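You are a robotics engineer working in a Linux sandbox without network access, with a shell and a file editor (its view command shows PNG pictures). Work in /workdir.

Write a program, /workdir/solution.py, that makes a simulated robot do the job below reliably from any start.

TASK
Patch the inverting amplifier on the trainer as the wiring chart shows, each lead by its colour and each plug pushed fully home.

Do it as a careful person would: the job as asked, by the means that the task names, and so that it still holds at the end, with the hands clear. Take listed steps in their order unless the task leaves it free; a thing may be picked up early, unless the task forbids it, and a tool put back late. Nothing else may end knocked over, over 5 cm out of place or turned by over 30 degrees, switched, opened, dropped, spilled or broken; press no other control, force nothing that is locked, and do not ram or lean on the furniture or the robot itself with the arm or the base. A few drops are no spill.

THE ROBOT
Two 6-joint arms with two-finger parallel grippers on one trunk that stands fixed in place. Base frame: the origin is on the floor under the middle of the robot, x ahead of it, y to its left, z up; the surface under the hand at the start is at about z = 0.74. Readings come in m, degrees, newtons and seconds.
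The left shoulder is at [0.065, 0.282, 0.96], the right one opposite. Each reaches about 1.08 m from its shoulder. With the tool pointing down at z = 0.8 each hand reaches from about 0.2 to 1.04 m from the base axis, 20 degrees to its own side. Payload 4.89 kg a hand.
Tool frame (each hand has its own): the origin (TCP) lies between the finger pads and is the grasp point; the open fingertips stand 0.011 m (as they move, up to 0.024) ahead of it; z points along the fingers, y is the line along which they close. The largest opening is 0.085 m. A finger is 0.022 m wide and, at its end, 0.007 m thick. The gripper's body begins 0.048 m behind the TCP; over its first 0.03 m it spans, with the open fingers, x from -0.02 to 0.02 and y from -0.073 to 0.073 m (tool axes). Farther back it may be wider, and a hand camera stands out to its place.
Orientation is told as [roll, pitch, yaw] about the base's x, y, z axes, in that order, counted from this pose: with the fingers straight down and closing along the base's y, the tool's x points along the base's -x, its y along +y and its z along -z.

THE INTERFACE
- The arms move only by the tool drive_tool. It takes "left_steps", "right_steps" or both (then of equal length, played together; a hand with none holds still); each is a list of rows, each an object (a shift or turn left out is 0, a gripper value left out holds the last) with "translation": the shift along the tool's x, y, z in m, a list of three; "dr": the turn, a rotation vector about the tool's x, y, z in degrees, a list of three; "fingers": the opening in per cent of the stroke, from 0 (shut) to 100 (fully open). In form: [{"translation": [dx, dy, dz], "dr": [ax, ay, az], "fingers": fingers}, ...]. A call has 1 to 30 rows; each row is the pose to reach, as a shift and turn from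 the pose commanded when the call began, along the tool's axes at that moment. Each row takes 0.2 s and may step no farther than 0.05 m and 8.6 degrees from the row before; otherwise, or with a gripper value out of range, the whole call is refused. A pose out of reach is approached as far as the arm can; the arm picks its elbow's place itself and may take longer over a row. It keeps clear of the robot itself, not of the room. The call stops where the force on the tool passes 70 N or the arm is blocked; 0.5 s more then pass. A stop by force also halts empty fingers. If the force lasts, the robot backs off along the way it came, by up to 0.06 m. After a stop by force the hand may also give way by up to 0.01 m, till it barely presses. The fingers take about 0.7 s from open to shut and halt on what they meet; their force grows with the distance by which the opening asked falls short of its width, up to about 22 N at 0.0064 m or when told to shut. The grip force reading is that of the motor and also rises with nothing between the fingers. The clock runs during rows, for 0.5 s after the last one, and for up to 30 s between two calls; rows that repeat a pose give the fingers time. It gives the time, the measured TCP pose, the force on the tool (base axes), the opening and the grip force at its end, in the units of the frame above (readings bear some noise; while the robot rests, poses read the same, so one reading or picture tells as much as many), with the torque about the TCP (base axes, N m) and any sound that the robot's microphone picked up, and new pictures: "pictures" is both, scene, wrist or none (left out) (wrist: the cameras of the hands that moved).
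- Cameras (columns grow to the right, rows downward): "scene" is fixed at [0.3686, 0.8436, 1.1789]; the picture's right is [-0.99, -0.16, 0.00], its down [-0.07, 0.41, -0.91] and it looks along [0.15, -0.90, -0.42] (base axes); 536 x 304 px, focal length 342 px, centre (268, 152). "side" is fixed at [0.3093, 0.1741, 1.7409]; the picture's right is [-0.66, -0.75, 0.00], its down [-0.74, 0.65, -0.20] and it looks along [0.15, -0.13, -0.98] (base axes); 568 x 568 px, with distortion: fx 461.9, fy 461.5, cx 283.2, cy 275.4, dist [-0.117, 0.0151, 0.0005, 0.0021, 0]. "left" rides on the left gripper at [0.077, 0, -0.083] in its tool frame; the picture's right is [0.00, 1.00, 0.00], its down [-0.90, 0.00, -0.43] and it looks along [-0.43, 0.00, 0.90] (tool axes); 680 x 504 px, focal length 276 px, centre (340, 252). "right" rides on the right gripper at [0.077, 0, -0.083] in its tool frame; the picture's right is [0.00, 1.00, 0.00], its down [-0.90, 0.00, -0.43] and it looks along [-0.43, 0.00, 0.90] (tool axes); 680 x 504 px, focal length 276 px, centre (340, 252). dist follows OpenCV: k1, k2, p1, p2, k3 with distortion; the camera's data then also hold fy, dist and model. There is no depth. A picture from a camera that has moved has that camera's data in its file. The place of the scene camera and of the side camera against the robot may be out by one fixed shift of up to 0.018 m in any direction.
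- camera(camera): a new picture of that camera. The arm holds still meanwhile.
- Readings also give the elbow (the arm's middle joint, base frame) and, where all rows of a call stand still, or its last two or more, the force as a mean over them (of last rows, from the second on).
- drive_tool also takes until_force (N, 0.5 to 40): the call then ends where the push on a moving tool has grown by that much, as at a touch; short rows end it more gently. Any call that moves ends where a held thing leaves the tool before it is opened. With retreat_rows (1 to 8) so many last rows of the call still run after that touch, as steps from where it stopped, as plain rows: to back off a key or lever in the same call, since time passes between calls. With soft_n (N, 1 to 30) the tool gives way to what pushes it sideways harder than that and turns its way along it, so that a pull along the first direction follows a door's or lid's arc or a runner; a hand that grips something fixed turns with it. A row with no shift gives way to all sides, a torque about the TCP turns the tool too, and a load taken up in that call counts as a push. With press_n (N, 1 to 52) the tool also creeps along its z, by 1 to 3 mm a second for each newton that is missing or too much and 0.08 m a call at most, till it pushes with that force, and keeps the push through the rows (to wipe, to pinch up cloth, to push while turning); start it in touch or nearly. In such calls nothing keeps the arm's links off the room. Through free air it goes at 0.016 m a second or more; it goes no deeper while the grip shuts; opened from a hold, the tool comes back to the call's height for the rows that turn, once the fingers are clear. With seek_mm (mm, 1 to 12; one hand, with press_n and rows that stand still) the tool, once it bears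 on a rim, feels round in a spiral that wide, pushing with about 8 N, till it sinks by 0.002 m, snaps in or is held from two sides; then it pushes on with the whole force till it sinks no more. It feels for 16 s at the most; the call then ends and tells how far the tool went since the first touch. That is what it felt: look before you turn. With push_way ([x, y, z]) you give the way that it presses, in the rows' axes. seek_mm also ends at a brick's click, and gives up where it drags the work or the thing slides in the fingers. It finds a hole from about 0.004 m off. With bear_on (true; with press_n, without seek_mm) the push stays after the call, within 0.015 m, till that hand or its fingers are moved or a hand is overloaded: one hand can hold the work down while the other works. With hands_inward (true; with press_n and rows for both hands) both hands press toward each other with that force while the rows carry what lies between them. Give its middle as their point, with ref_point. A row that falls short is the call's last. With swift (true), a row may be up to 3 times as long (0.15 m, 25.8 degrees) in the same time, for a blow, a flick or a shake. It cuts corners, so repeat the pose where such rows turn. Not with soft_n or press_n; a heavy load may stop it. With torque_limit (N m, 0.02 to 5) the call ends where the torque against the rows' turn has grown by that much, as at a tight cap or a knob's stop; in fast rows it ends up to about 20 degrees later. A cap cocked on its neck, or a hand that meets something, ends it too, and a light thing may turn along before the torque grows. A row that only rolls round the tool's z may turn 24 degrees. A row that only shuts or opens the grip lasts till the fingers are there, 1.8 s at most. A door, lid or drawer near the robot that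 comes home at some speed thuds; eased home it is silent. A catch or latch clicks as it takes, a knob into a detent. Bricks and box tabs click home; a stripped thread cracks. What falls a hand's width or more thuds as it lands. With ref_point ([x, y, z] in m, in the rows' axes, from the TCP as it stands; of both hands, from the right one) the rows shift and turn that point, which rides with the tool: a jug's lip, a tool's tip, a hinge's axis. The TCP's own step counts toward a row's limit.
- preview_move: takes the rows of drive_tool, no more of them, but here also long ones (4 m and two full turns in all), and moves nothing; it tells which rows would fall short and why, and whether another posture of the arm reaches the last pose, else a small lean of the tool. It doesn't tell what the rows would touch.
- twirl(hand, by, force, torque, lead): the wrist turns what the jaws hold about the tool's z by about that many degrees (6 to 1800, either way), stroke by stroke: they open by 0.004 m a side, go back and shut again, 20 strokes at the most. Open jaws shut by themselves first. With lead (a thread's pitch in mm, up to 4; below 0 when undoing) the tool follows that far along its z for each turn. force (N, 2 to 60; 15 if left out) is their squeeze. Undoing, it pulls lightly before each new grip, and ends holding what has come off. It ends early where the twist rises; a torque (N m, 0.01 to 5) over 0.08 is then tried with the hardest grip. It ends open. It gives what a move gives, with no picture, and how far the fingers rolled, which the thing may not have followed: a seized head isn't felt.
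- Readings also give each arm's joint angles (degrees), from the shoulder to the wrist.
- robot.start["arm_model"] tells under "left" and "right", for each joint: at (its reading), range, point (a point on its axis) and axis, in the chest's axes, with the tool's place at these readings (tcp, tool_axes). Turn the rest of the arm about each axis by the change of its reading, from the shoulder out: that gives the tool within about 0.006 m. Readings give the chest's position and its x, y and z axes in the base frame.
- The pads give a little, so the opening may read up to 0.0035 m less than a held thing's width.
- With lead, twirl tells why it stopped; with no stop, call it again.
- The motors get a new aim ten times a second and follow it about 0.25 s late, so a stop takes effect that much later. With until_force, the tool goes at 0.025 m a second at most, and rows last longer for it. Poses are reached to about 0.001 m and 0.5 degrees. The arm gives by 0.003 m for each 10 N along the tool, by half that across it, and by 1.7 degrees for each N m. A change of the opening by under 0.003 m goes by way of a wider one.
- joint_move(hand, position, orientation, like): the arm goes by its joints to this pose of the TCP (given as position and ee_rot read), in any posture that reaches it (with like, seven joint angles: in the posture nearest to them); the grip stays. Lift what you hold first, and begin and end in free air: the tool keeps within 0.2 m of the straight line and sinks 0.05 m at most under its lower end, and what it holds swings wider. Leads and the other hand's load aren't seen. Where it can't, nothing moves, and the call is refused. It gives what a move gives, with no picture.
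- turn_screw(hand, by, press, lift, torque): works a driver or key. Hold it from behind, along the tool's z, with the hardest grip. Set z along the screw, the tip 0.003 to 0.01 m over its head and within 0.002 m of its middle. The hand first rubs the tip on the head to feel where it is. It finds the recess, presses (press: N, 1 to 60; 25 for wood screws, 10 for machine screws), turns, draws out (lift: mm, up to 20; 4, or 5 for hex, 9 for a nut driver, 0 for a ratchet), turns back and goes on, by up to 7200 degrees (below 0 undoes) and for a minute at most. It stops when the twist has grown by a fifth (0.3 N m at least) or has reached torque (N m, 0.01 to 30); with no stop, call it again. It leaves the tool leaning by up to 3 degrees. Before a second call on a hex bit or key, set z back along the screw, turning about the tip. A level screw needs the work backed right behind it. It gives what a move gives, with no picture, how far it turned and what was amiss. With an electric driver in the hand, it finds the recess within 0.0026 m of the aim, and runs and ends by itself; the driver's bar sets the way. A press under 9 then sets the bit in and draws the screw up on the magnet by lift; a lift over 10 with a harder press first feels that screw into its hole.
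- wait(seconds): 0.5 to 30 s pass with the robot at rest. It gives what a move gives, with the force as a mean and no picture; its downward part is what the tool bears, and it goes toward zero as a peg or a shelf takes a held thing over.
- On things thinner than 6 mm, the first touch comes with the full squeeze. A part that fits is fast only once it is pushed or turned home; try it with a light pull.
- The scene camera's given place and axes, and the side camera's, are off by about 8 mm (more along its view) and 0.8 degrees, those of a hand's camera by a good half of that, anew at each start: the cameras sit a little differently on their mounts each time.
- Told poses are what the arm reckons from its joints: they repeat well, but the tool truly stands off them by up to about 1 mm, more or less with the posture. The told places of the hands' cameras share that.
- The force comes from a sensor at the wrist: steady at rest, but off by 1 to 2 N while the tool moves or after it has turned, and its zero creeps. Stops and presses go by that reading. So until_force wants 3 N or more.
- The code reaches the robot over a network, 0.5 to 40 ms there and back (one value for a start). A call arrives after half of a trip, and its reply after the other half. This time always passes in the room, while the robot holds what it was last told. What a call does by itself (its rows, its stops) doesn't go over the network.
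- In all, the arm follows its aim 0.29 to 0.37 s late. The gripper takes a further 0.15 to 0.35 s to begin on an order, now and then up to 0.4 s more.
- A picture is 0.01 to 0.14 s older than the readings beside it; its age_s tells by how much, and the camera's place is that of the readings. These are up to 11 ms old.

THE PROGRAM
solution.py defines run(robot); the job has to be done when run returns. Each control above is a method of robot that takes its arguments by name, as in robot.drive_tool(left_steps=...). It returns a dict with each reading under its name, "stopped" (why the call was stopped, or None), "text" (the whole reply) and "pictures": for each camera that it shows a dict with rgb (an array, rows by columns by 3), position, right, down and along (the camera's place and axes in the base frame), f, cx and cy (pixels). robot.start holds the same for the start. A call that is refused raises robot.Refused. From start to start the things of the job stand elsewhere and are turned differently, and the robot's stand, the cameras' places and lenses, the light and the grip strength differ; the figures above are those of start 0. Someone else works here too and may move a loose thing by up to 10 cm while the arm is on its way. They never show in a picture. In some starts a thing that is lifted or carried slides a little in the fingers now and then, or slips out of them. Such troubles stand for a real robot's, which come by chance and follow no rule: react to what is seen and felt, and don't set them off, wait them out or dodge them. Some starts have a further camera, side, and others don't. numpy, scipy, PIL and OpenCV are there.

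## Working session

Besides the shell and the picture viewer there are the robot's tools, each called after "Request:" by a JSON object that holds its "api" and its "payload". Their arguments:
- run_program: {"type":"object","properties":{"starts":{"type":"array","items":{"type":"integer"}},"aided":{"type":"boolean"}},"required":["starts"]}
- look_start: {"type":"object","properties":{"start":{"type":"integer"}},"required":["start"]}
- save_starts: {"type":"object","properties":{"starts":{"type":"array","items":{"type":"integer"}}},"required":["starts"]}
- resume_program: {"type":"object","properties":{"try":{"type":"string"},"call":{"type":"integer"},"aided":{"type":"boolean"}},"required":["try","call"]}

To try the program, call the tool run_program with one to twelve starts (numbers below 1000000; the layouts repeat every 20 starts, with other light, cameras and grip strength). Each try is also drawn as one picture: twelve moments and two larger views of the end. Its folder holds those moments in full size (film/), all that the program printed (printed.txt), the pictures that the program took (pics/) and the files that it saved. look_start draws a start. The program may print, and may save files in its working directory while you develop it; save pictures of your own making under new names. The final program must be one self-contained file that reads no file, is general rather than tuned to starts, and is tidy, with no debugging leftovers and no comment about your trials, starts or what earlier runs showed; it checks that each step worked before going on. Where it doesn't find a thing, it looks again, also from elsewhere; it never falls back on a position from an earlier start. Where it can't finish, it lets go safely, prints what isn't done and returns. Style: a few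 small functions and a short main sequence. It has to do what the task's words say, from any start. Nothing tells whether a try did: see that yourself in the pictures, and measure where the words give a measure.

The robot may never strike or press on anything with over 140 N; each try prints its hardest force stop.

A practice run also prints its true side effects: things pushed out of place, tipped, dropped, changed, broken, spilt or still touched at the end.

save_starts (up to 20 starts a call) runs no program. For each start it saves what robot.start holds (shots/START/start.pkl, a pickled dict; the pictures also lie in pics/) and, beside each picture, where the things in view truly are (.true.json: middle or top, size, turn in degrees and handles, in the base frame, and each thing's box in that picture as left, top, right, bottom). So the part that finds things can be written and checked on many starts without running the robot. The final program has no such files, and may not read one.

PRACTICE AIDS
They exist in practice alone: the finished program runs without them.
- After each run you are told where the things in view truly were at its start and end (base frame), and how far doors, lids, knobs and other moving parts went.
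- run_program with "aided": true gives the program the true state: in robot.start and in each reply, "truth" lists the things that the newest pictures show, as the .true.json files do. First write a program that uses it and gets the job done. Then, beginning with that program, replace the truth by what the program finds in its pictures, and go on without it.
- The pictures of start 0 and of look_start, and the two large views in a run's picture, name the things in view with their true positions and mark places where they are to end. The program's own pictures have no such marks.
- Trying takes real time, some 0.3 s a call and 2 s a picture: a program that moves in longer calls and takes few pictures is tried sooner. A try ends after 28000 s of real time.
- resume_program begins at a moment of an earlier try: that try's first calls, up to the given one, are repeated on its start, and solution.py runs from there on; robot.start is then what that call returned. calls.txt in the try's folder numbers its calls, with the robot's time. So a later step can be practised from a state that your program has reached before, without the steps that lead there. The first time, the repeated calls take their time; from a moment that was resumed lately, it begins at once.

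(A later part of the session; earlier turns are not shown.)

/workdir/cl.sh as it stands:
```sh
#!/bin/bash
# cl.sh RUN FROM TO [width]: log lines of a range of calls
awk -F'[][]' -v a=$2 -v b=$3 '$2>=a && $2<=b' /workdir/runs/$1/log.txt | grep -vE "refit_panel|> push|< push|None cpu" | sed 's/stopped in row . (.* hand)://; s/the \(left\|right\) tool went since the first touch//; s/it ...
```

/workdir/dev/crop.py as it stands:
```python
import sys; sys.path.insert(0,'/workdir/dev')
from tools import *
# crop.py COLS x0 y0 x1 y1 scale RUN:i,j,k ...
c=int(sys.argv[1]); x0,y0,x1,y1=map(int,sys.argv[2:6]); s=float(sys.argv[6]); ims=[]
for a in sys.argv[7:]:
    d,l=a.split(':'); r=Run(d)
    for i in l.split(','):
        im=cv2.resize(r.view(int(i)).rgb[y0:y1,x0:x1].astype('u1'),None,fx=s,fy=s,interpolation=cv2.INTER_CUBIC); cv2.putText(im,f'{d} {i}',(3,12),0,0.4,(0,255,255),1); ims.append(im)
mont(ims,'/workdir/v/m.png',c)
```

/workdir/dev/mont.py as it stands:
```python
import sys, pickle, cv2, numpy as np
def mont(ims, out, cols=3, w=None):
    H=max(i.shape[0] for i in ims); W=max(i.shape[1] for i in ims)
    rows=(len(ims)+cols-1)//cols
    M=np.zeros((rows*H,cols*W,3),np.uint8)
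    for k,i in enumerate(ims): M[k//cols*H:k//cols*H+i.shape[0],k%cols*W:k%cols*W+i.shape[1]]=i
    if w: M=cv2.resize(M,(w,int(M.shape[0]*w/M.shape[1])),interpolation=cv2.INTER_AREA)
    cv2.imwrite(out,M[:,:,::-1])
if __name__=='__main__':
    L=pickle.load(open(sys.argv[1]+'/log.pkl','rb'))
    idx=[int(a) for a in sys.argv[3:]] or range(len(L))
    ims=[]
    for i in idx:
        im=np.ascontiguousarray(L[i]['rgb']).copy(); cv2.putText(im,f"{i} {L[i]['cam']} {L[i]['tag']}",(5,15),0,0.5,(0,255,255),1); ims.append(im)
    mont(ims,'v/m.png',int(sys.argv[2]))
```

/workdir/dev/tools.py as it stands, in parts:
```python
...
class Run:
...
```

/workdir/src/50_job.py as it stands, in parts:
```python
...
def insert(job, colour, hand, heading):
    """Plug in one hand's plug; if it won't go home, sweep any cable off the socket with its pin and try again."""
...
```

```bash
cd /workdir && ./cl.sh 021_start5 57 87 200 | grep -vE "> (find|meet|choo|take|sock|carry|pick|patch)|< (meet)|! |\[\] " | head -50; echo ...;  ./cl.sh 021_start5 247 292 200 | grep -vE "> (find|meet|choo|take|sock|carry|pick|patch)|< (meet)|! |\[\] " | head -70
```

```text
[57] TROUBLE red the lead has slipped out of the fingers
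[58] t110 l [0.5584, 0.3803, 1.0004] F[4.0, -2.4, 1.3] w0.0236 | r [0.5594, -0.3481, 0.9986] F[-2.3, -0.6, 2.3] w0.0239 
[59] pic 21 left
[59] < find_plugs [P([0.6252 0.137 0.7952] [0.371 0.929 0. ] d0.29)] cpu0.2
[59] < find_plugs [P([0.6368 0.1085 0.7452] [0.531 0.847 0. ] d0.28)] cpu0.2
[60] pic 22 right
[60] < find_plugs [P([ 0.5759 -0.2687 0.7452] [-0.358 -0.934 0. ] d0.04), P([ 0.6175 -0.2697 0.7452] [-0.957 0.289 0. ] d0.08), P([ 0.58 -0.2574 0.7452] [0.276 0.961 0. ] d0.29)] cpu1.2
[60] < choose_pick [right, P([ 0.6175 -0.2697 0.7452] [-0.957 0.289 0. ] d0.08), 35] cpu1.0
[61] t117 l [0.5501, 0.5195, 1.1502] F[0.3, -0.7, -0.3] w0.0236 
[62] t121 r [0.7071, -0.2963, 0.8233] F[-2.1, 0.5, 2.0] w0.0239 
[63] pic 23 right
[63] < find_plugs [P([ 0.6191 -0.2696 0.7452] [-0.957 0.29 0. ] d0.13)] cpu0.3
[63] > straddle [., right, F([ 0.6363 -0.2749 0.7642] z[-0.78 0.24 -0.57] h163.1), [-0.9569 0.2905 0. ], 0.0012]
[64] t123 r [0.6366, -0.2751, 0.8142] F[-1.0, 2.7, 0.1] w0.0239 
[65] t124 r [0.636, -0.2741, 0.7837] F[-0.8, 2.5, 0.6] w0.0239 
[66] t126 r [0.6364, -0.2751, 0.7648] F[0.0, 0.0, 0.9] w0.0239 {'until_force': 5} 
[66] < straddle False cpu0.0
[67] t128 r [0.6365, -0.2751, 0.765] F[0.4, -0.1, 1.4] w0.0101 
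[68] t130 r [0.6554, -0.2808, 0.8635] F[-0.3, -0.1, -0.5] w0.0101 
[68] INHAND right new ax/lat/face [5.3 0.1 1.3]
[68] > hang_out [., right, [ 0.59 -0.2845 0.9302]]
[69] t135 r [0.6545, -0.2808, 1.1283] F[0.0, 0.4, -0.4] w0.0101 {'right hand out of reach, approached as far as the arm can': 'row 19 (row 19: joint 3 at its end (1 is at the shoulder); short by 0.012
[70] t136 r [0.6534, -0.2809, 1.1306] F[0.8, 0.2, -0.3] w0.0101 {'right hand out of reach, approached as far as the arm can': 'row 1 (row 1: joint 3 at its end (1 is at the shoulder); short by 0.01 m 
[71] t143 l [0.5218, -0.0651, 1.1474] F[-1.3, 0.7, 0.3] w0.0236 | r [0.595, -0.3255, 1.2019] F[-4.8, -3.2, 2.8] w0.0101 
[72] t145 l [0.5153, -0.2012, 1.1454] F[-2.1, 1.3, 0.5] w0.0236 | r [0.5808, -0.3362, 1.2188] F[-5.6, -4.1, 2.6] w0.0101 
[72] > spot_hanging [., left, red, [ 0.59 -0.2845 0.9302]]
[73] t146 l [0.5153, -0.2013, 1.1454] F[-2.2, 1.0, 0.6] w0.0236 
[75] pic 24 right
[76] t153 l [0.5779, -0.2141, 1.1018] F[-3.6, 1.0, -0.7] w0.0236 
[77] pic 25 left
[78] t157 l [0.5195, -0.2717, 1.1006] F[0.0, 1.0, 1.4] w0.0236 
[79] pic 26 left
[80] t160 l [0.5774, -0.2152, 1.1018] F[-3.2, 0.6, -0.5] w0.0236 
[81] pic 27 left
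[82] pic 28 right
[82] < find_plugs [P([ 0.5867 -0.2762 0.9455] [ 0.497 0.471 -0.729] d0.08)] cpu1.1
[82] < find_plugs [P([ 0.5867 -0.2763 0.9456] [ 0.496 0.472 -0.729] d0.09)] cpu1.1
[82] < spot_hanging P([ 0.5867 -0.2763 0.9456] [ 0.496 0.472 -0.729] d0.09) cpu2.3
[83] t165 l [0.5863, -0.2348, 0.9963] F[-3.9, 2.3, -1.1] w0.0448 
[84] t167 l [0.579, -0.2754, 0.9658] F[-4.2, 2.8, -1.1] w0.0448 
[85] t169 l [0.5791, -0.2754, 0.9659] F[-4.1, 2.8, -1.3] w0.0 
[86] t170 l [0.5791, -0.2754, 0.9659] F[-4.1, 2.6, -1.2] w0.0239 
[86] TROUBLE red the fingers did not get the plug
[87] t172 l [0.5792, -0.2752, 0.99] F[-0.3, -0.1, -0.7] w0.0239 {'until_force': 20} 
[87] > hang_out [., right, [ 0.59 -0.2845 0.9302]]
...
[247] t532 r [0.6265, -0.0418, 0.8416] F[0.0, -0.1, -0.3] w0.0112 
[248] t537 r [0.626, -0.0436, 0.8209] F[-0.8, -0.3, 1.1] w0.0112 {'press_n': 16, 'seek_mm': 6} sank {'': [-0.0003, -0.0009, -0.0062], 'heard': 'snap'}
[249] t538 r [0.6259, -0.0438, 0.8207] F[-4.2, -1.0, 19.9] w0.0108 
[250] t540 r [0.6259, -0.0439, 0.8206] F[-5.3, -0.5, 22.9] w0.0108 
[251] t541 r [0.6261, -0.0435, 0.8208] F[-0.9, -0.3, 5.0] w0.0108 
[251] spring 0.2 sank 0.3 push 22 rest 3.9
[251] low 0.2
[251] > withdraw [.]
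[252] t543 l [0.5714, 0.1542, 0.8209] F[0.0, 0.1, -0.2] w0.0239 | r [0.6261, -0.0435, 0.8208] F[0.0, -0.3, -0.2] w0.0239 
[254] t551 l [0.4969, 0.2304, 0.9655] F[0.4, -0.3, -0.5] w0.0239 | r [0.5975, -0.1473, 0.9633] F[-0.2, 0.4, -0.7] w0.0239 {'until_force': 4} 
[255] t553 l [0.4969, 0.2306, 0.9905] F[-0.4, 0.1, -0.1] w0.0239 | r [0.5974, -0.1472, 0.9902] F[0.6, -0.7, -0.5] w0.0239 {'until_force': 4} 
[256] t560 l [0.5598, 0.3801, 0.9986] F[5.0, -3.6, 1.2] w0.0239 | r [0.5602, -0.3486, 0.999] F[4.0, 0.7, -0.5] w0.0239 
[257] pic 74 left
[257] < find_plugs [P([0.6262 0.2907 0.745 ] [-0.049 -0.999 0. ] d0.09), P([0.5861 0.2922 0.745 ] [-0.061 -0.998 0. ] d0.12)] cpu7.1
[258] pic 75 right
[258] < choose_pick [left, P([0.5861 0.2922 0.745 ] [-0.061 -0.998 0. ] d0.12), 35] cpu1.0
[259] t580 r [0.5503, -0.5195, 1.1505] F[2.3, 1.5, -0.5] w0.0239 
[260] t582 l [0.5919, 0.3858, 0.8225] F[5.1, -3.7, 0.6] w0.0239 
[261] pic 76 left
[261] < find_plugs [P([0.5867 0.292 0.745 ] [-0.105 -0.994 0. ] d0.19)] cpu0.3
[261] > straddle [., left, F([0.5886 0.3099 0.764 ] z[-0.09 -0.81 -0.57] h-96.0), [-0.105 -0.9945 0. ], 0.0012]
[262] t584 l [0.5893, 0.3101, 0.8147] F[4.1, -4.4, -1.2] w0.0239 
[263] t585 l [0.5884, 0.3091, 0.7832] F[4.2, -4.4, -0.5] w0.0239 
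[264] t587 l [0.5879, 0.3098, 0.7642] F[0.1, 0.2, 0.1] w0.0239 {'until_force': 5} 
[264] < straddle False cpu0.0
[265] t588 l [0.8635, 0.4657, 0.9759] F[-5.2, 3.5, 31.0] w0.0 the force on the tool passed its limit at 894 N (the readings are from after the stop) {'stops so far': '1, the hardest at 894 N'}
[266] t594 l [0.8308, 0.4387, 1.1541] F[-2.4, 1.3, 2.4] w0.0 {'stops so far': '1, the hardest at 894 N'}
[266] TROUBLE black the fingers did not get the plug
[267] t601 l [0.56, 0.3811, 0.9976] F[1.1, 1.6, 1.7] w0.0 | r [0.5597, -0.3485, 0.998] F[4.2, 0.1, -0.5] w0.0239 {'stops so far': '1, the hardest at 894 N'}
[268] pic 77 left
[268] < find_plugs [P([0.4054 0.3635 0.745 ] [-0.625 0.78 0. ] d0.23)] cpu7.6
[269] pic 78 right
[270] t619 l [0.6477, 0.3158, 0.9806] F[-2.9, 3.2, -0.9] w0.0 | r [0.6473, -0.2843, 0.9795] F[3.1, 2.6, -0.8] w0.0239 {'stops so far': '1, the hardest at 894 N'}
[271] pic 79 left
[271] < find_plugs [P([0.6787 0.0004 0.795 ] [-0.018 -1. 0. ] d0.29)] cpu6.3
[271] < find_plugs [P([0.4051 0.3633 0.745 ] [-0.615 0.789 0. ] d0.29)] cpu7.1
[272] pic 80 right
[273] t641 l [0.5604, 0.5176, 0.9592] F[1.2, 1.5, 1.9] w0.0 | r [0.5591, -0.4846, 0.9594] F[4.7, 0.8, -0.9] w0.0239 {'stops so far': '1, the hardest at 894 N'}
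[274] pic 81 left
[274] < find_plugs [P([0.4037 0.3634 0.745 ] [-0.61 0.792 0. ] d0.30)] cpu2.6
[275] pic 82 right
[276] t649 l [0.5588, 0.2199, 0.98] F[1.3, 1.5, 1.9] w0.0 | r [0.5601, -0.1884, 0.9802] F[4.3, 0.4, -0.8] w0.0239 {'stops so far': '1, the hardest at 894 N'}
[277] pic 83 left
[278] pic 84 right
[279] t666 l [0.7107, 0.3769, 0.938] F[-0.5, 1.6, 1.0] w0.0 | r [0.7109, -0.3443, 0.9383] F[3.1, 1.8, -0.3] w0.0239 {'stops so far': '1, the hardest at 894 N'}
[280] pic 85 left
[280] < find_plugs [P([0.6177 0.2684 0.745 ] [0.959 0.283 0. ] d0.19)] cpu3.6
[281] pic 86 right
[281] < choose_pick [left, P([0.6177 0.2684 0.745 ] [0.959 0.283 0. ] d0.19), 70] cpu0.8
[282] t678 r [0.5502, -0.5195, 1.1507] F[2.1, 0.5, 0.1] w0.0239 {'stops so far': '1, the hardest at 894 N'}
[283] t685 l [0.5579, 0.2576, 0.9826] F[-7.4, 6.5, -2.4] w0.0 {'stops so far': '1, the hardest at 894 N'}
[284] t688 l [0.5416, 0.2465, 0.8372] F[-7.2, 6.7, -2.0] w0.0 {'stops so far': '1, the hardest at 894 N'}
[285] pic 87 left
[285] < find_plugs [P([0.6202 0.2688 0.745 ] [0.957 0.289 0. ] d0.19)] cpu0.3
[285] > straddle [., left, F([0.6101 0.2657 0.7675] z[ 0.33 0.1 -0.94] h16.8), [0.9574 0.2889 0. ], 0.0012]
[286] t689 l [0.6108, 0.2658, 0.8176] F[-8.0, 6.7, -1.7] w0.0 {'stops so far': '1, the hardest at 894 N'}
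[287] t690 l [0.61, 0.2656, 0.7877] F[-7.4, 6.1, -1.8] w0.0 {'stops so far': '1, the hardest at 894 N'}
[288] t692 l [0.61, 0.2656, 0.7678] F[-0.1, 0.2, 0.1] w0.0 {'until_force': 5} {'stops so far': '1, the hardest at 894 N'}
[288] < straddle False cpu0.0
[289] t698 l [0.61, 0.2656, 0.7678] F[0.1, 0.2, -0.1] w0.0 {'stops so far': '1, the hardest at 894 N'}
[290] t704 l [0.61, 0.2656, 0.7678] F[0.1, 0.2, -0.2] w0.0 {'stops so far': '1, the hardest at 894 N'}
[290] TROUBLE black the fingers did not get the plug
[291] t714 l [0.6089, 0.2658, 0.9896] F[0.4, 0.2, -0.9] w0.0 {'until_force': 4} {'stops so far': '1, the hardest at 894 N'}
[292] t721 l [0.5716, 0.3545, 0.9966] F[6.6, -4.0, 2.4] w0.0 | r [0.5581, -0.3878, 1.0338] F[3.5, 0.3, 0.2] w0.0239 {'stops so far': '1, the hardest at 894 N'}
```

```bash
cd /workdir && python dev/crop.py 2 160 80 520 340 2 021_start5:74,76,77,87; sed -n 262,268p runs/021_start5/calls.txt | cut -c1-250; python - <<'E'
import sys; sys.path.insert(0,'dev')
from tools import *
r=Run('021_start5')
for n in r.notes:
    if n[0]=='truth' and n[1] in (76,):
        T=n[2] if isinstance(n[2],list) else [t for v in n[2].values() for t in v]
        for t in T:
            if 'black' in t['name']: print(t)
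E
```

```text
262 584.0 s drive_tool
263 585.1 s drive_tool
264 586.8 s drive_tool
265 588.0 s drive_tool
266 594.1 s drive_tool
267 600.6 s drive_tool
268 600.7 s camera
{'name': 'black patch lead', 'centre': [0.609, 0.389, 0.742], 'corners': [[0.596, 0.455, 0.742], [0.587, 0.312, 0.745], [0.627, 0.311, 0.745], [0.625, 0.452, 0.742]], 'top_z': 0.745}
{'name': 'black patch plug', 'centre': [0.586, 0.288, 0.745], 'size': [0.01, 0.011, 0.052], 'yaw': 78.0, 'tilt': 90, 'foot_top_z': [0.74, 0.75]}
{'name': 'black patch plug', 'centre': [0.626, 0.287, 0.745], 'size': [0.01, 0.011, 0.052], 'yaw': 96.0, 'tilt': 90, 'foot_top_z': [0.74, 0.75]}
```

View /workdir/v/m.png

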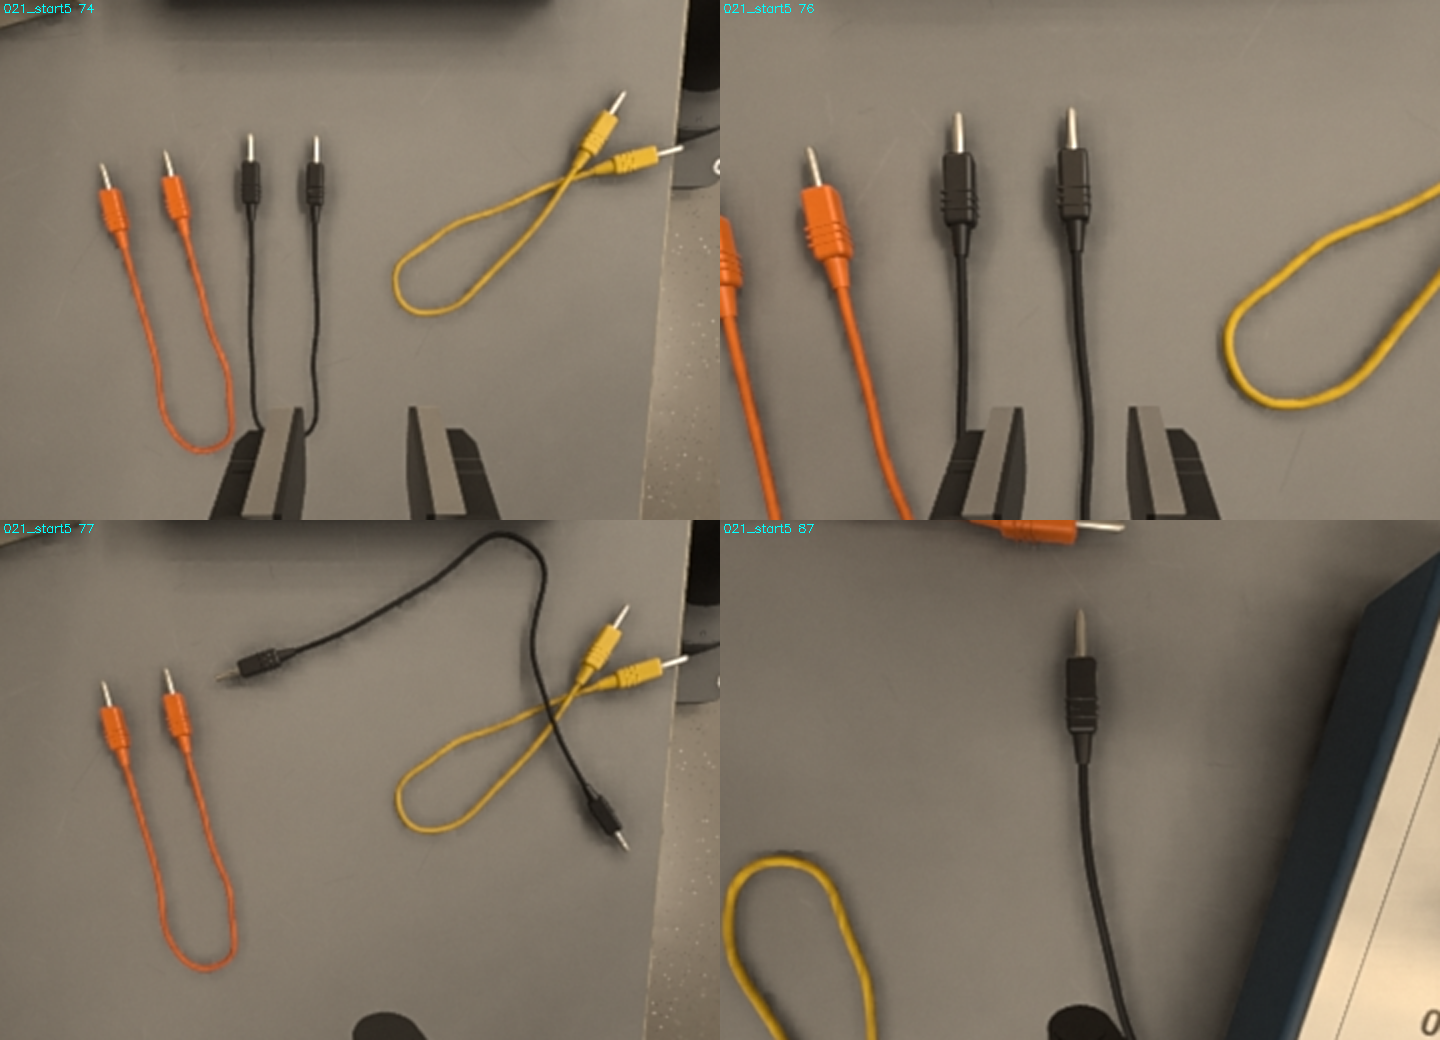

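```bash
cd /workdir && cp solution.py dev/sol_021.py && cat > solution.py <<'E'
def run(robot):
    r = robot.start
    print(r['left_position'], r['left_ee_rot'], r['left_force'], r['left_grip_width'])
    r = robot.drive_tool(left_steps=[{"translation":[0,0,0],"dr":[0,0,0],"fingers": 0.0}] * 3)
    print(r['clock'], r['left_position'], r['left_force'], r['left_grip_width'], r['left_grasp_force'], r['stopped'])
E
```

```text
(no output)
```

Request:
{"api": "resume_program", "payload": {"try": "021_start5", "call": 264}}

```text
start 5: the program ran to its end; ended at 588 s after 1 calls; force stops 1, the hardest at 894 N; side effects: none; picture: runs/022_start5/film.png
truly, at the start (base frame, m): red patch lead middle [0.64, -0.324, 0.742]; red patch plug middle [0.622, -0.223, 0.745], turned 92.0 degrees; red patch plug middle [0.662, -0.224, 0.745], turned 91.0 degrees; blue patch lead middle [0.483, 0.352, 0.744]; blue patch plug middle [0.499, 0.253, 0.745], turned -165.0 degrees; blue patch plug middle [0.537, 0.261, 0.745], turned 149.0 degrees; black patch lead middle [0.609, 0.389, 0.742]; black patch plug middle [0.586, 0.288, 0.745], turned 78.0 degrees; black patch plug middle [0.626, 0.287, 0.745], turned 96.0 degrees; yellow patch lead middle [0.425, 0.369, 0.743]; yellow patch plug middle [0.391, 0.27, 0.745], turned 98.0 degrees; yellow patch plug middle [0.427, 0.27, 0.745], turned -101.0 degrees; green patch lead middle [0.583, -0.306, 0.742]; green patch plug middle [0.548, -0.209, 0.745], turned 89.0 degrees; green patch plug middle [0.588, -0.203, 0.745], turned 106.0 degrees; orange patch lead middle [0.675, 0.399, 0.742]
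truly, at the end (base frame, m): red patch lead middle [0.666, -0.308, 0.75]; red patch plug middle [0.673, -0.331, 0.745], turned 134.0 degrees; red patch plug middle [0.586, -0.295, 0.745], turned -48.0 degrees; blue patch lead middle [0.652, 0.065, 0.831]; blue patch plug middle [0.585, 0.141, 0.8], turned 134.0 degrees; blue patch plug middle [0.63, -0.029, 0.8], turned -105.0 degrees; black patch lead middle [0.49, 0.265, 0.754]; black patch plug middle [0.397, 0.361, 0.747], turned 42.0 degrees; black patch plug middle [0.621, 0.277, 0.745], turned -85.0 degrees; yellow patch lead middle [0.478, 0.326, 0.743]; yellow patch plug middle [0.388, 0.277, 0.747], turned -164.0 degrees; yellow patch plug middle [0.412, 0.26, 0.745], turned 59.0 degrees; green patch lead middle [0.584, -0.305, 0.742]; green patch plug middle [0.548, -0.209, 0.745], turned 82.0 degrees; green patch plug middle [0.587, -0.203, 0.745], turned 10.0 degrees; orange patch lead middle [0.675, 0.399, 0.742]
[0.588, 0.3096, 0.7643] [0.0, 55.1, 84.1] [0.1, 0.2, 0.1] 0.0239
588.0 [0.8633, 0.4657, 0.9758] [-5.2, 3.5, 31.0] 0.0 0.0 stopped in row 1 (left hand): the force on the tool passed its limit at 894 N (the readings are from after the stop); the commanded pose is now the measured one
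```

```bash
cd /workdir && wc -l src/*.py && cat src/10_base.py && cat solution.py
```

```text
  310 src/10_base.py
  132 src/20_panel.py
  144 src/30_plugs.py
   43 src/40_room.py
  644 src/50_job.py
 1273 total
"""Patch the amplifier trainer as its wiring chart shows.

One hand picks up a plug and lifts the lead, the other takes the plug that hangs
down, and the two plugs are then pushed into their sockets one after the other.
"""
from contextlib import suppress
from dataclasses import dataclass, replace
from functools import cached_property
from itertools import product

import cv2
import numpy as np
from scipy.optimize import least_squares
from scipy.spatial import KDTree
from scipy.spatial.transform import Rotation

MM = 0.001
UP = np.array([0.0, 0.0, 1.0])
SIDE = {"left": 1, "right": -1}
OTHER = {"left": "right", "right": "left"}

# The trainer: sockets in mm from the middle of its face, x to its far edge and y to its left.
SOCKETS = {
    "+12 V": (70, 125), "-12 V": (25, 125), "0 V": (-20, 125), "SINE": (-82, 125),
    "SQUARE": (-82, 80), "A": (-82, 25), "B": (-82, -25), "C": (-82, -75), "D": (-82, -125),
    "E": (-30, -80), "F": (-30, -130), "IN- 1": (-5, 45), "IN- 2": (-30, 0), "IN+": (45, 45),
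    "V+": (70, 0), "V-": (70, -45), "OUT": (25, -85),
}
LAYOUT = np.array([(x, y, 0) for x, y in SOCKETS.values()]) * MM
TRAINER_SIZE = np.array([0.24, 0.34, 0.05])
TRAINER_BOX = (TRAINER_SIZE * [-0.5, -0.5, -1], TRAINER_SIZE * [0.5, 0.5, 0])
RING_RADIUS = 7.1 * MM
TABLE_GUESS = 0.74
STAND_BOX = ((-1, -0.6, 0), (0.17, 0.6, 0.81))

# The chart: a leaning sheet with a drawing of the trainer's face; its box is told from the drawing's middle.
CHART_LEAN = 60.0
CHART_SCALE = 0.94
CHART_HEIGHT = 0.118
CHART_BOX = ((-0.14, -0.262, -0.03), (0.168, 0.162, 0.002))

# The leads' colours: the hue and how far it may be off, in degrees, and the saturation that counts in full.
HUES = {"red": (2, 13, 0.45), "blue": (225, 12, 0.5), "black": None, "yellow": (49, 14, 0.5),
        "green": (136, 32, 0.34), "orange": (24, 12, 0.5), "purple": (270, 20, 0.48)}

# A plug, measured from the middle of its body.
BODY_HALF = 13 * MM
BODY_THICK = 10 * MM
PIN_LENGTH = 16 * MM

HANG = 0.27  # height of a held plug over the one that hangs from it
LIFT = 0.40  # height that takes a whole lead off the ground
CLEAR = 0.25  # height of a hand that is clear of everything on the table
HOVER = 0.18  # height of plugs on their way over the trainer

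# Where the left hand looks for a lead: x and y from the trainer, heading, slant, distance, and the doubt let pass.
SURVEYS = (
    (0.0, 0.28, 90, -5, 0.36, 0.18),
    (-0.04, 0.3, 0, -15, 0.36, 0.18),
    (0.0, 0.42, 90, -5, 0.32, 0.2),
    (0.0, 0.1, 90, -10, 0.35, 0.2),
    (0.1, 0.3, 50, -5, 0.3, 0.28),
    (-0.1, 0.3, 60, -20, 0.3, 0.28),
    (0.0, 0.08, 70, -25, 0.35, 0.28),
)

# The hand, in its tool frame.
CAMERA_AT = np.array([0.077, 0.0, -0.083])
CAMERA_LEAN = 10.0
FINGERTIP = 24 * MM
FINGER_HALF = 11 * MM
STIFFNESS = 2.8 / MM
STROKE = 85 * MM
NARROW = 24 * MM
WIDE = 45 * MM
HAND_BALLS = MM * np.array(
    [(0, side * y, z, r) for side in (1, -1) for y, z, r in ((20, -8, 12), (32, -28, 19), (48, -52, 20), (30, -78, 21))]
    + [(82, 0, -97, 20), (55, 0, -112, 12), (-40, 0, -99, 22), (0, 0, -125, 42), (0, 0, -175, 42), (0, 0, -242, 58)])

# A plug is held aslant, so that it can both be taken off the table and be stood upright.
LEAN = 35.0
HELD_PIN = np.array([np.sin(np.radians(LEAN)), 0.0, np.cos(np.radians(LEAN))])
HELD_FACE = np.cross([0, 1, 0], HELD_PIN)
HELD_MIDDLE = np.array([0.0, 0.0, 22 * MM])

# The angles at which a lying plug may be taken (below zero: from its pin's end), each with the bother that it brings.
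PICK_LEANS = {LEAN: 0.0, 70: 1.0, 55: 1.1, 90: 1.2, -90: 1.6, -70: 2.0, -55: 2.4}


class Trouble(Exception):
    """A step did not work out."""


class FellShort(Trouble):
    """An arm could not go all the way."""


# ---------------------------------------------------------------- geometry

def unit(v):
    return v / np.linalg.norm(v, axis=-1, keepdims=True)


def wrap(angle):
    return (angle + 180.0) % 360.0 - 180.0


def level(heading):
    """The level unit vector with this heading."""
    return np.array([np.cos(np.radians(heading)), np.sin(np.radians(heading)), 0.0])


def heading_of(v):
    return np.degrees(np.arctan2(v[1], v[0]))


def turn(order, *angles):
    return Rotation.from_euler(order, np.squeeze(angles), degrees=True).as_matrix()


@dataclass(frozen=True, eq=False)
class Frame:
    """A place and three axes (as columns) in the base frame."""
    at: np.ndarray
    axes: np.ndarray

    def world(self, points):
        return self.at + np.asarray(points) @ self.axes.T

    def local(self, points):
        return (np.asarray(points) - self.at) @ self.axes

    def nudged(self, shift, rotation=(0, 0, 0)):
        """The frame after a shift and a rotation vector, both in its own axes."""
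        return Frame(self.world(shift), self.axes @ Rotation.from_rotvec(rotation).as_matrix())

    def shifted(self, shift):
        return Frame(self.at + shift, self.axes)


FINGERS_DOWN = np.diag([-1.0, 1.0, -1.0])


def tool_pose(place, heading, pitch, roll=0.0, point=(0, 0, 0)):
    """The pose with a tool point at a place, the fingers leaning by pitch toward the heading."""
    axes = turn("yxz", -pitch, roll, heading) @ FINGERS_DOWN
    return Frame(np.asarray(place) - axes @ point, axes)


def tool_angles(pose):
    """Heading, pitch and roll of a tool pose."""
    lean, roll, heading = Rotation.from_matrix(pose.axes @ FINGERS_DOWN).as_euler("yxz", degrees=True)
    return np.array([heading, -lean, roll])


def viewpoint(target, heading, slant, distance):
    """The tool pose whose camera faces the target, looking this slant off straight down."""
    ray = level(heading) * np.sin(np.radians(slant)) - UP * np.cos(np.radians(slant))
    return tool_pose(target - ray * distance, heading, slant - CAMERA_LEAN, point=CAMERA_AT)


def between(a, b, share):
    """The tool pose this share of the way from a to b."""
    angles = tool_angles(a) * (1 - share) + tool_angles(b) * share
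    return tool_pose(a.at * (1 - share) + b.at * share, *angles)


def strides(a, b, shift, angle):
    """How many steps of at most this shift and angle lie between two tool poses."""
    return max(np.linalg.norm(b.at - a.at) / shift, np.linalg.norm(tool_angles(b) - tool_angles(a)) / angle)


@dataclass(eq=False)
class View:
    """A picture with its camera's frame (right, down, along)."""
    hand: str
    rgb: np.ndarray
    eye: Frame
    focal: float
    centre: np.ndarray

    @cached_property
    def dimmest(self):
        return self.rgb.min(axis=2)

    def pixels(self, points):
        p = self.eye.local(points)
        return self.centre + self.focal * p[..., :2] / np.maximum(p[..., 2:], MM)

    def shows(self, points):
        """Whether points lie in the picture and are not behind the camera's own fingers."""
        across, down = np.moveaxis(self.pixels(points) - self.centre, -1, 0)
        return (abs(across) < self.centre[0] - 2) & (down > 2 - self.centre[1]) \
            & (down < 22 + 0.45 * np.maximum(abs(across) - 80, 0))

    def sample(self, image, points):
        """An image's values at a two-dimensional array of points."""
        return cv2.remap(image, self.pixels(points).astype(np.float32), None, cv2.INTER_LINEAR)

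    def flat(self, image, plane, reach, step):
        """The image as it lies on a frame's x-y plane; rows run along x, columns along y."""
        ticks = np.arange(-round(reach / step), round(reach / step) + 1) * step
        x, y = np.meshgrid(ticks, ticks, indexing="ij")
        return self.sample(image, plane.world(np.dstack([x, y, 0 * x])))


# ---------------------------------------------------------------- arms and cameras

class Arms:
    """The robot's two hands, moved by poses in the base frame."""

    def __init__(self, robot):
        self.robot = robot
        self.reading = robot.start
        self.mount_error = {hand: np.zeros(6) for hand in SIDE}
        self.white = {hand: np.ones(3) for hand in SIDE}

    def pose(self, hand):
        axes = turn("xyz", *self.reading[hand + "_ee_rot"]) @ FINGERS_DOWN
        return Frame(np.array(self.reading[hand + "_position"]), axes)

    def force(self, hand):
        return np.array(self.reading[hand + "_force"])

    def torque(self, hand):
        return np.array(self.reading[hand + "_wrist_torque"])

    def width(self, hand):
        return self.reading[hand + "_grip_width"]

    def heard(self, sound):
        return sound in str(self.reading.get("heard"))

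    def rows(self, paths, fingers=None):
        """Each hand's list of poses as the rows of a call."""
        steps = {}
        for hand, path in paths.items():
            start = self.pose(hand)
            grip = {} if fingers is None else {"fingers": fingers / STROKE * 100}
            steps[hand + "_steps"] = [
                {"translation": start.local(pose.at).tolist(),
                 "dr": Rotation.from_matrix(start.axes.T @ pose.axes).as_rotvec(degrees=True).tolist(),
                 **grip} for pose in path]
        return steps

    def has_reached(self, paths):
        return all(strides(self.pose(hand), path[-1], 0.009, 2.0) < 1 for hand, path in paths.items())

    def can_reach(self, *stations):
        paths = {hand: [station[hand] for station in stations] for hand in stations[0]}
        return "fall short" not in self.robot.preview_move(**self.rows(paths))["text"]

    def play(self, paths, fingers=None, **options):
        try:
            self.reading = self.robot.drive_tool(**self.rows(paths, fingers), **options)
        except self.robot.Refused as refusal:
            raise Trouble(f"a move was refused: {refusal}") from refusal

    def move(self, *stations, step=0.04, fingers=None):
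        """Go through the stations, each a dict of poses by hand, and come to rest."""
        paths = {hand: [self.pose(hand)] for station in stations for hand in station}
        for station in stations:
            legs = {hand: (path[-1], station.get(hand, path[-1])) for hand, path in paths.items()}
            count = 1 + int(max(strides(a, b, step, 6.5) for a, b in legs.values()))
            for hand, (a, b) in legs.items():
                paths[hand] += [between(a, b, (i + 1) / count) for i in range(count)]
        paths = {hand: path[1:] + path[-1:] for hand, path in paths.items()}
        for first in range(0, max(map(len, paths.values())), 30):
            part = {hand: path[first:first + 30] for hand, path in paths.items()}
            self.play(part, fingers)
            if self.reading["stopped"]:
                raise Trouble(f"a move was stopped: {self.reading['stopped']}")
            if not self.has_reached(part):
                raise FellShort("a hand fell short of its aim")

    def approach(self, *stations, **options):
        """Go through the stations as far as the arms can; if they fall short, each tries for the last one alone."""
        try:
            self.move(*stations, **options)
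        except FellShort:
            for hand, pose in stations[-1].items():
                with suppress(FellShort):
                    self.move({hand: pose}, **options)

    def feel(self, shifts, force):
        """Shift the hands slowly; tell whether they got there without meeting this force."""
        rows = 1 + int(max(map(np.linalg.norm, shifts.values())) / 0.02)
        shares = [*np.arange(1, rows + 1) / rows, 1]
        paths = {hand: [self.pose(hand).shifted(shift * share) for share in shares] for hand, shift in shifts.items()}
        self.play(paths, until_force=force)
        return not self.reading["stopped"] and self.has_reached(paths)

    def grip(self, hand, opening):
        self.play({hand: [self.pose(hand)] * 3}, opening)

    def wait(self, seconds):
        self.reading = self.robot.wait(seconds=seconds)

    def look(self, hand):
        shot = self.robot.camera(camera=hand)["pictures"][hand]
        axes = Rotation.from_matrix(np.column_stack([shot["right"], shot["down"], shot["along"]]))
        eye = Frame(np.array(shot["position"]), axes.as_matrix())
        return View(hand, np.float32(shot["rgb"] / self.white[hand]), eye.nudged(*np.split(self.mount_error[hand], 2)),
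                    shot["f"], np.array([shot["cx"], shot["cy"]]) - 0.5)

    def look_from(self, hand, *poses):
        self.approach(*({hand: pose} for pose in poses))
        return self.look(hand)


def run(robot):
    r = robot.start
    print(r['left_position'], r['left_ee_rot'], r['left_force'], r['left_grip_width'])
    r = robot.drive_tool(left_steps=[{"translation":[0,0,0],"dr":[0,0,0],"fingers": 0.0}] * 3)
    print(r['clock'], r['left_position'], r['left_force'], r['left_grip_width'], r['left_grasp_force'], r['stopped'])
```

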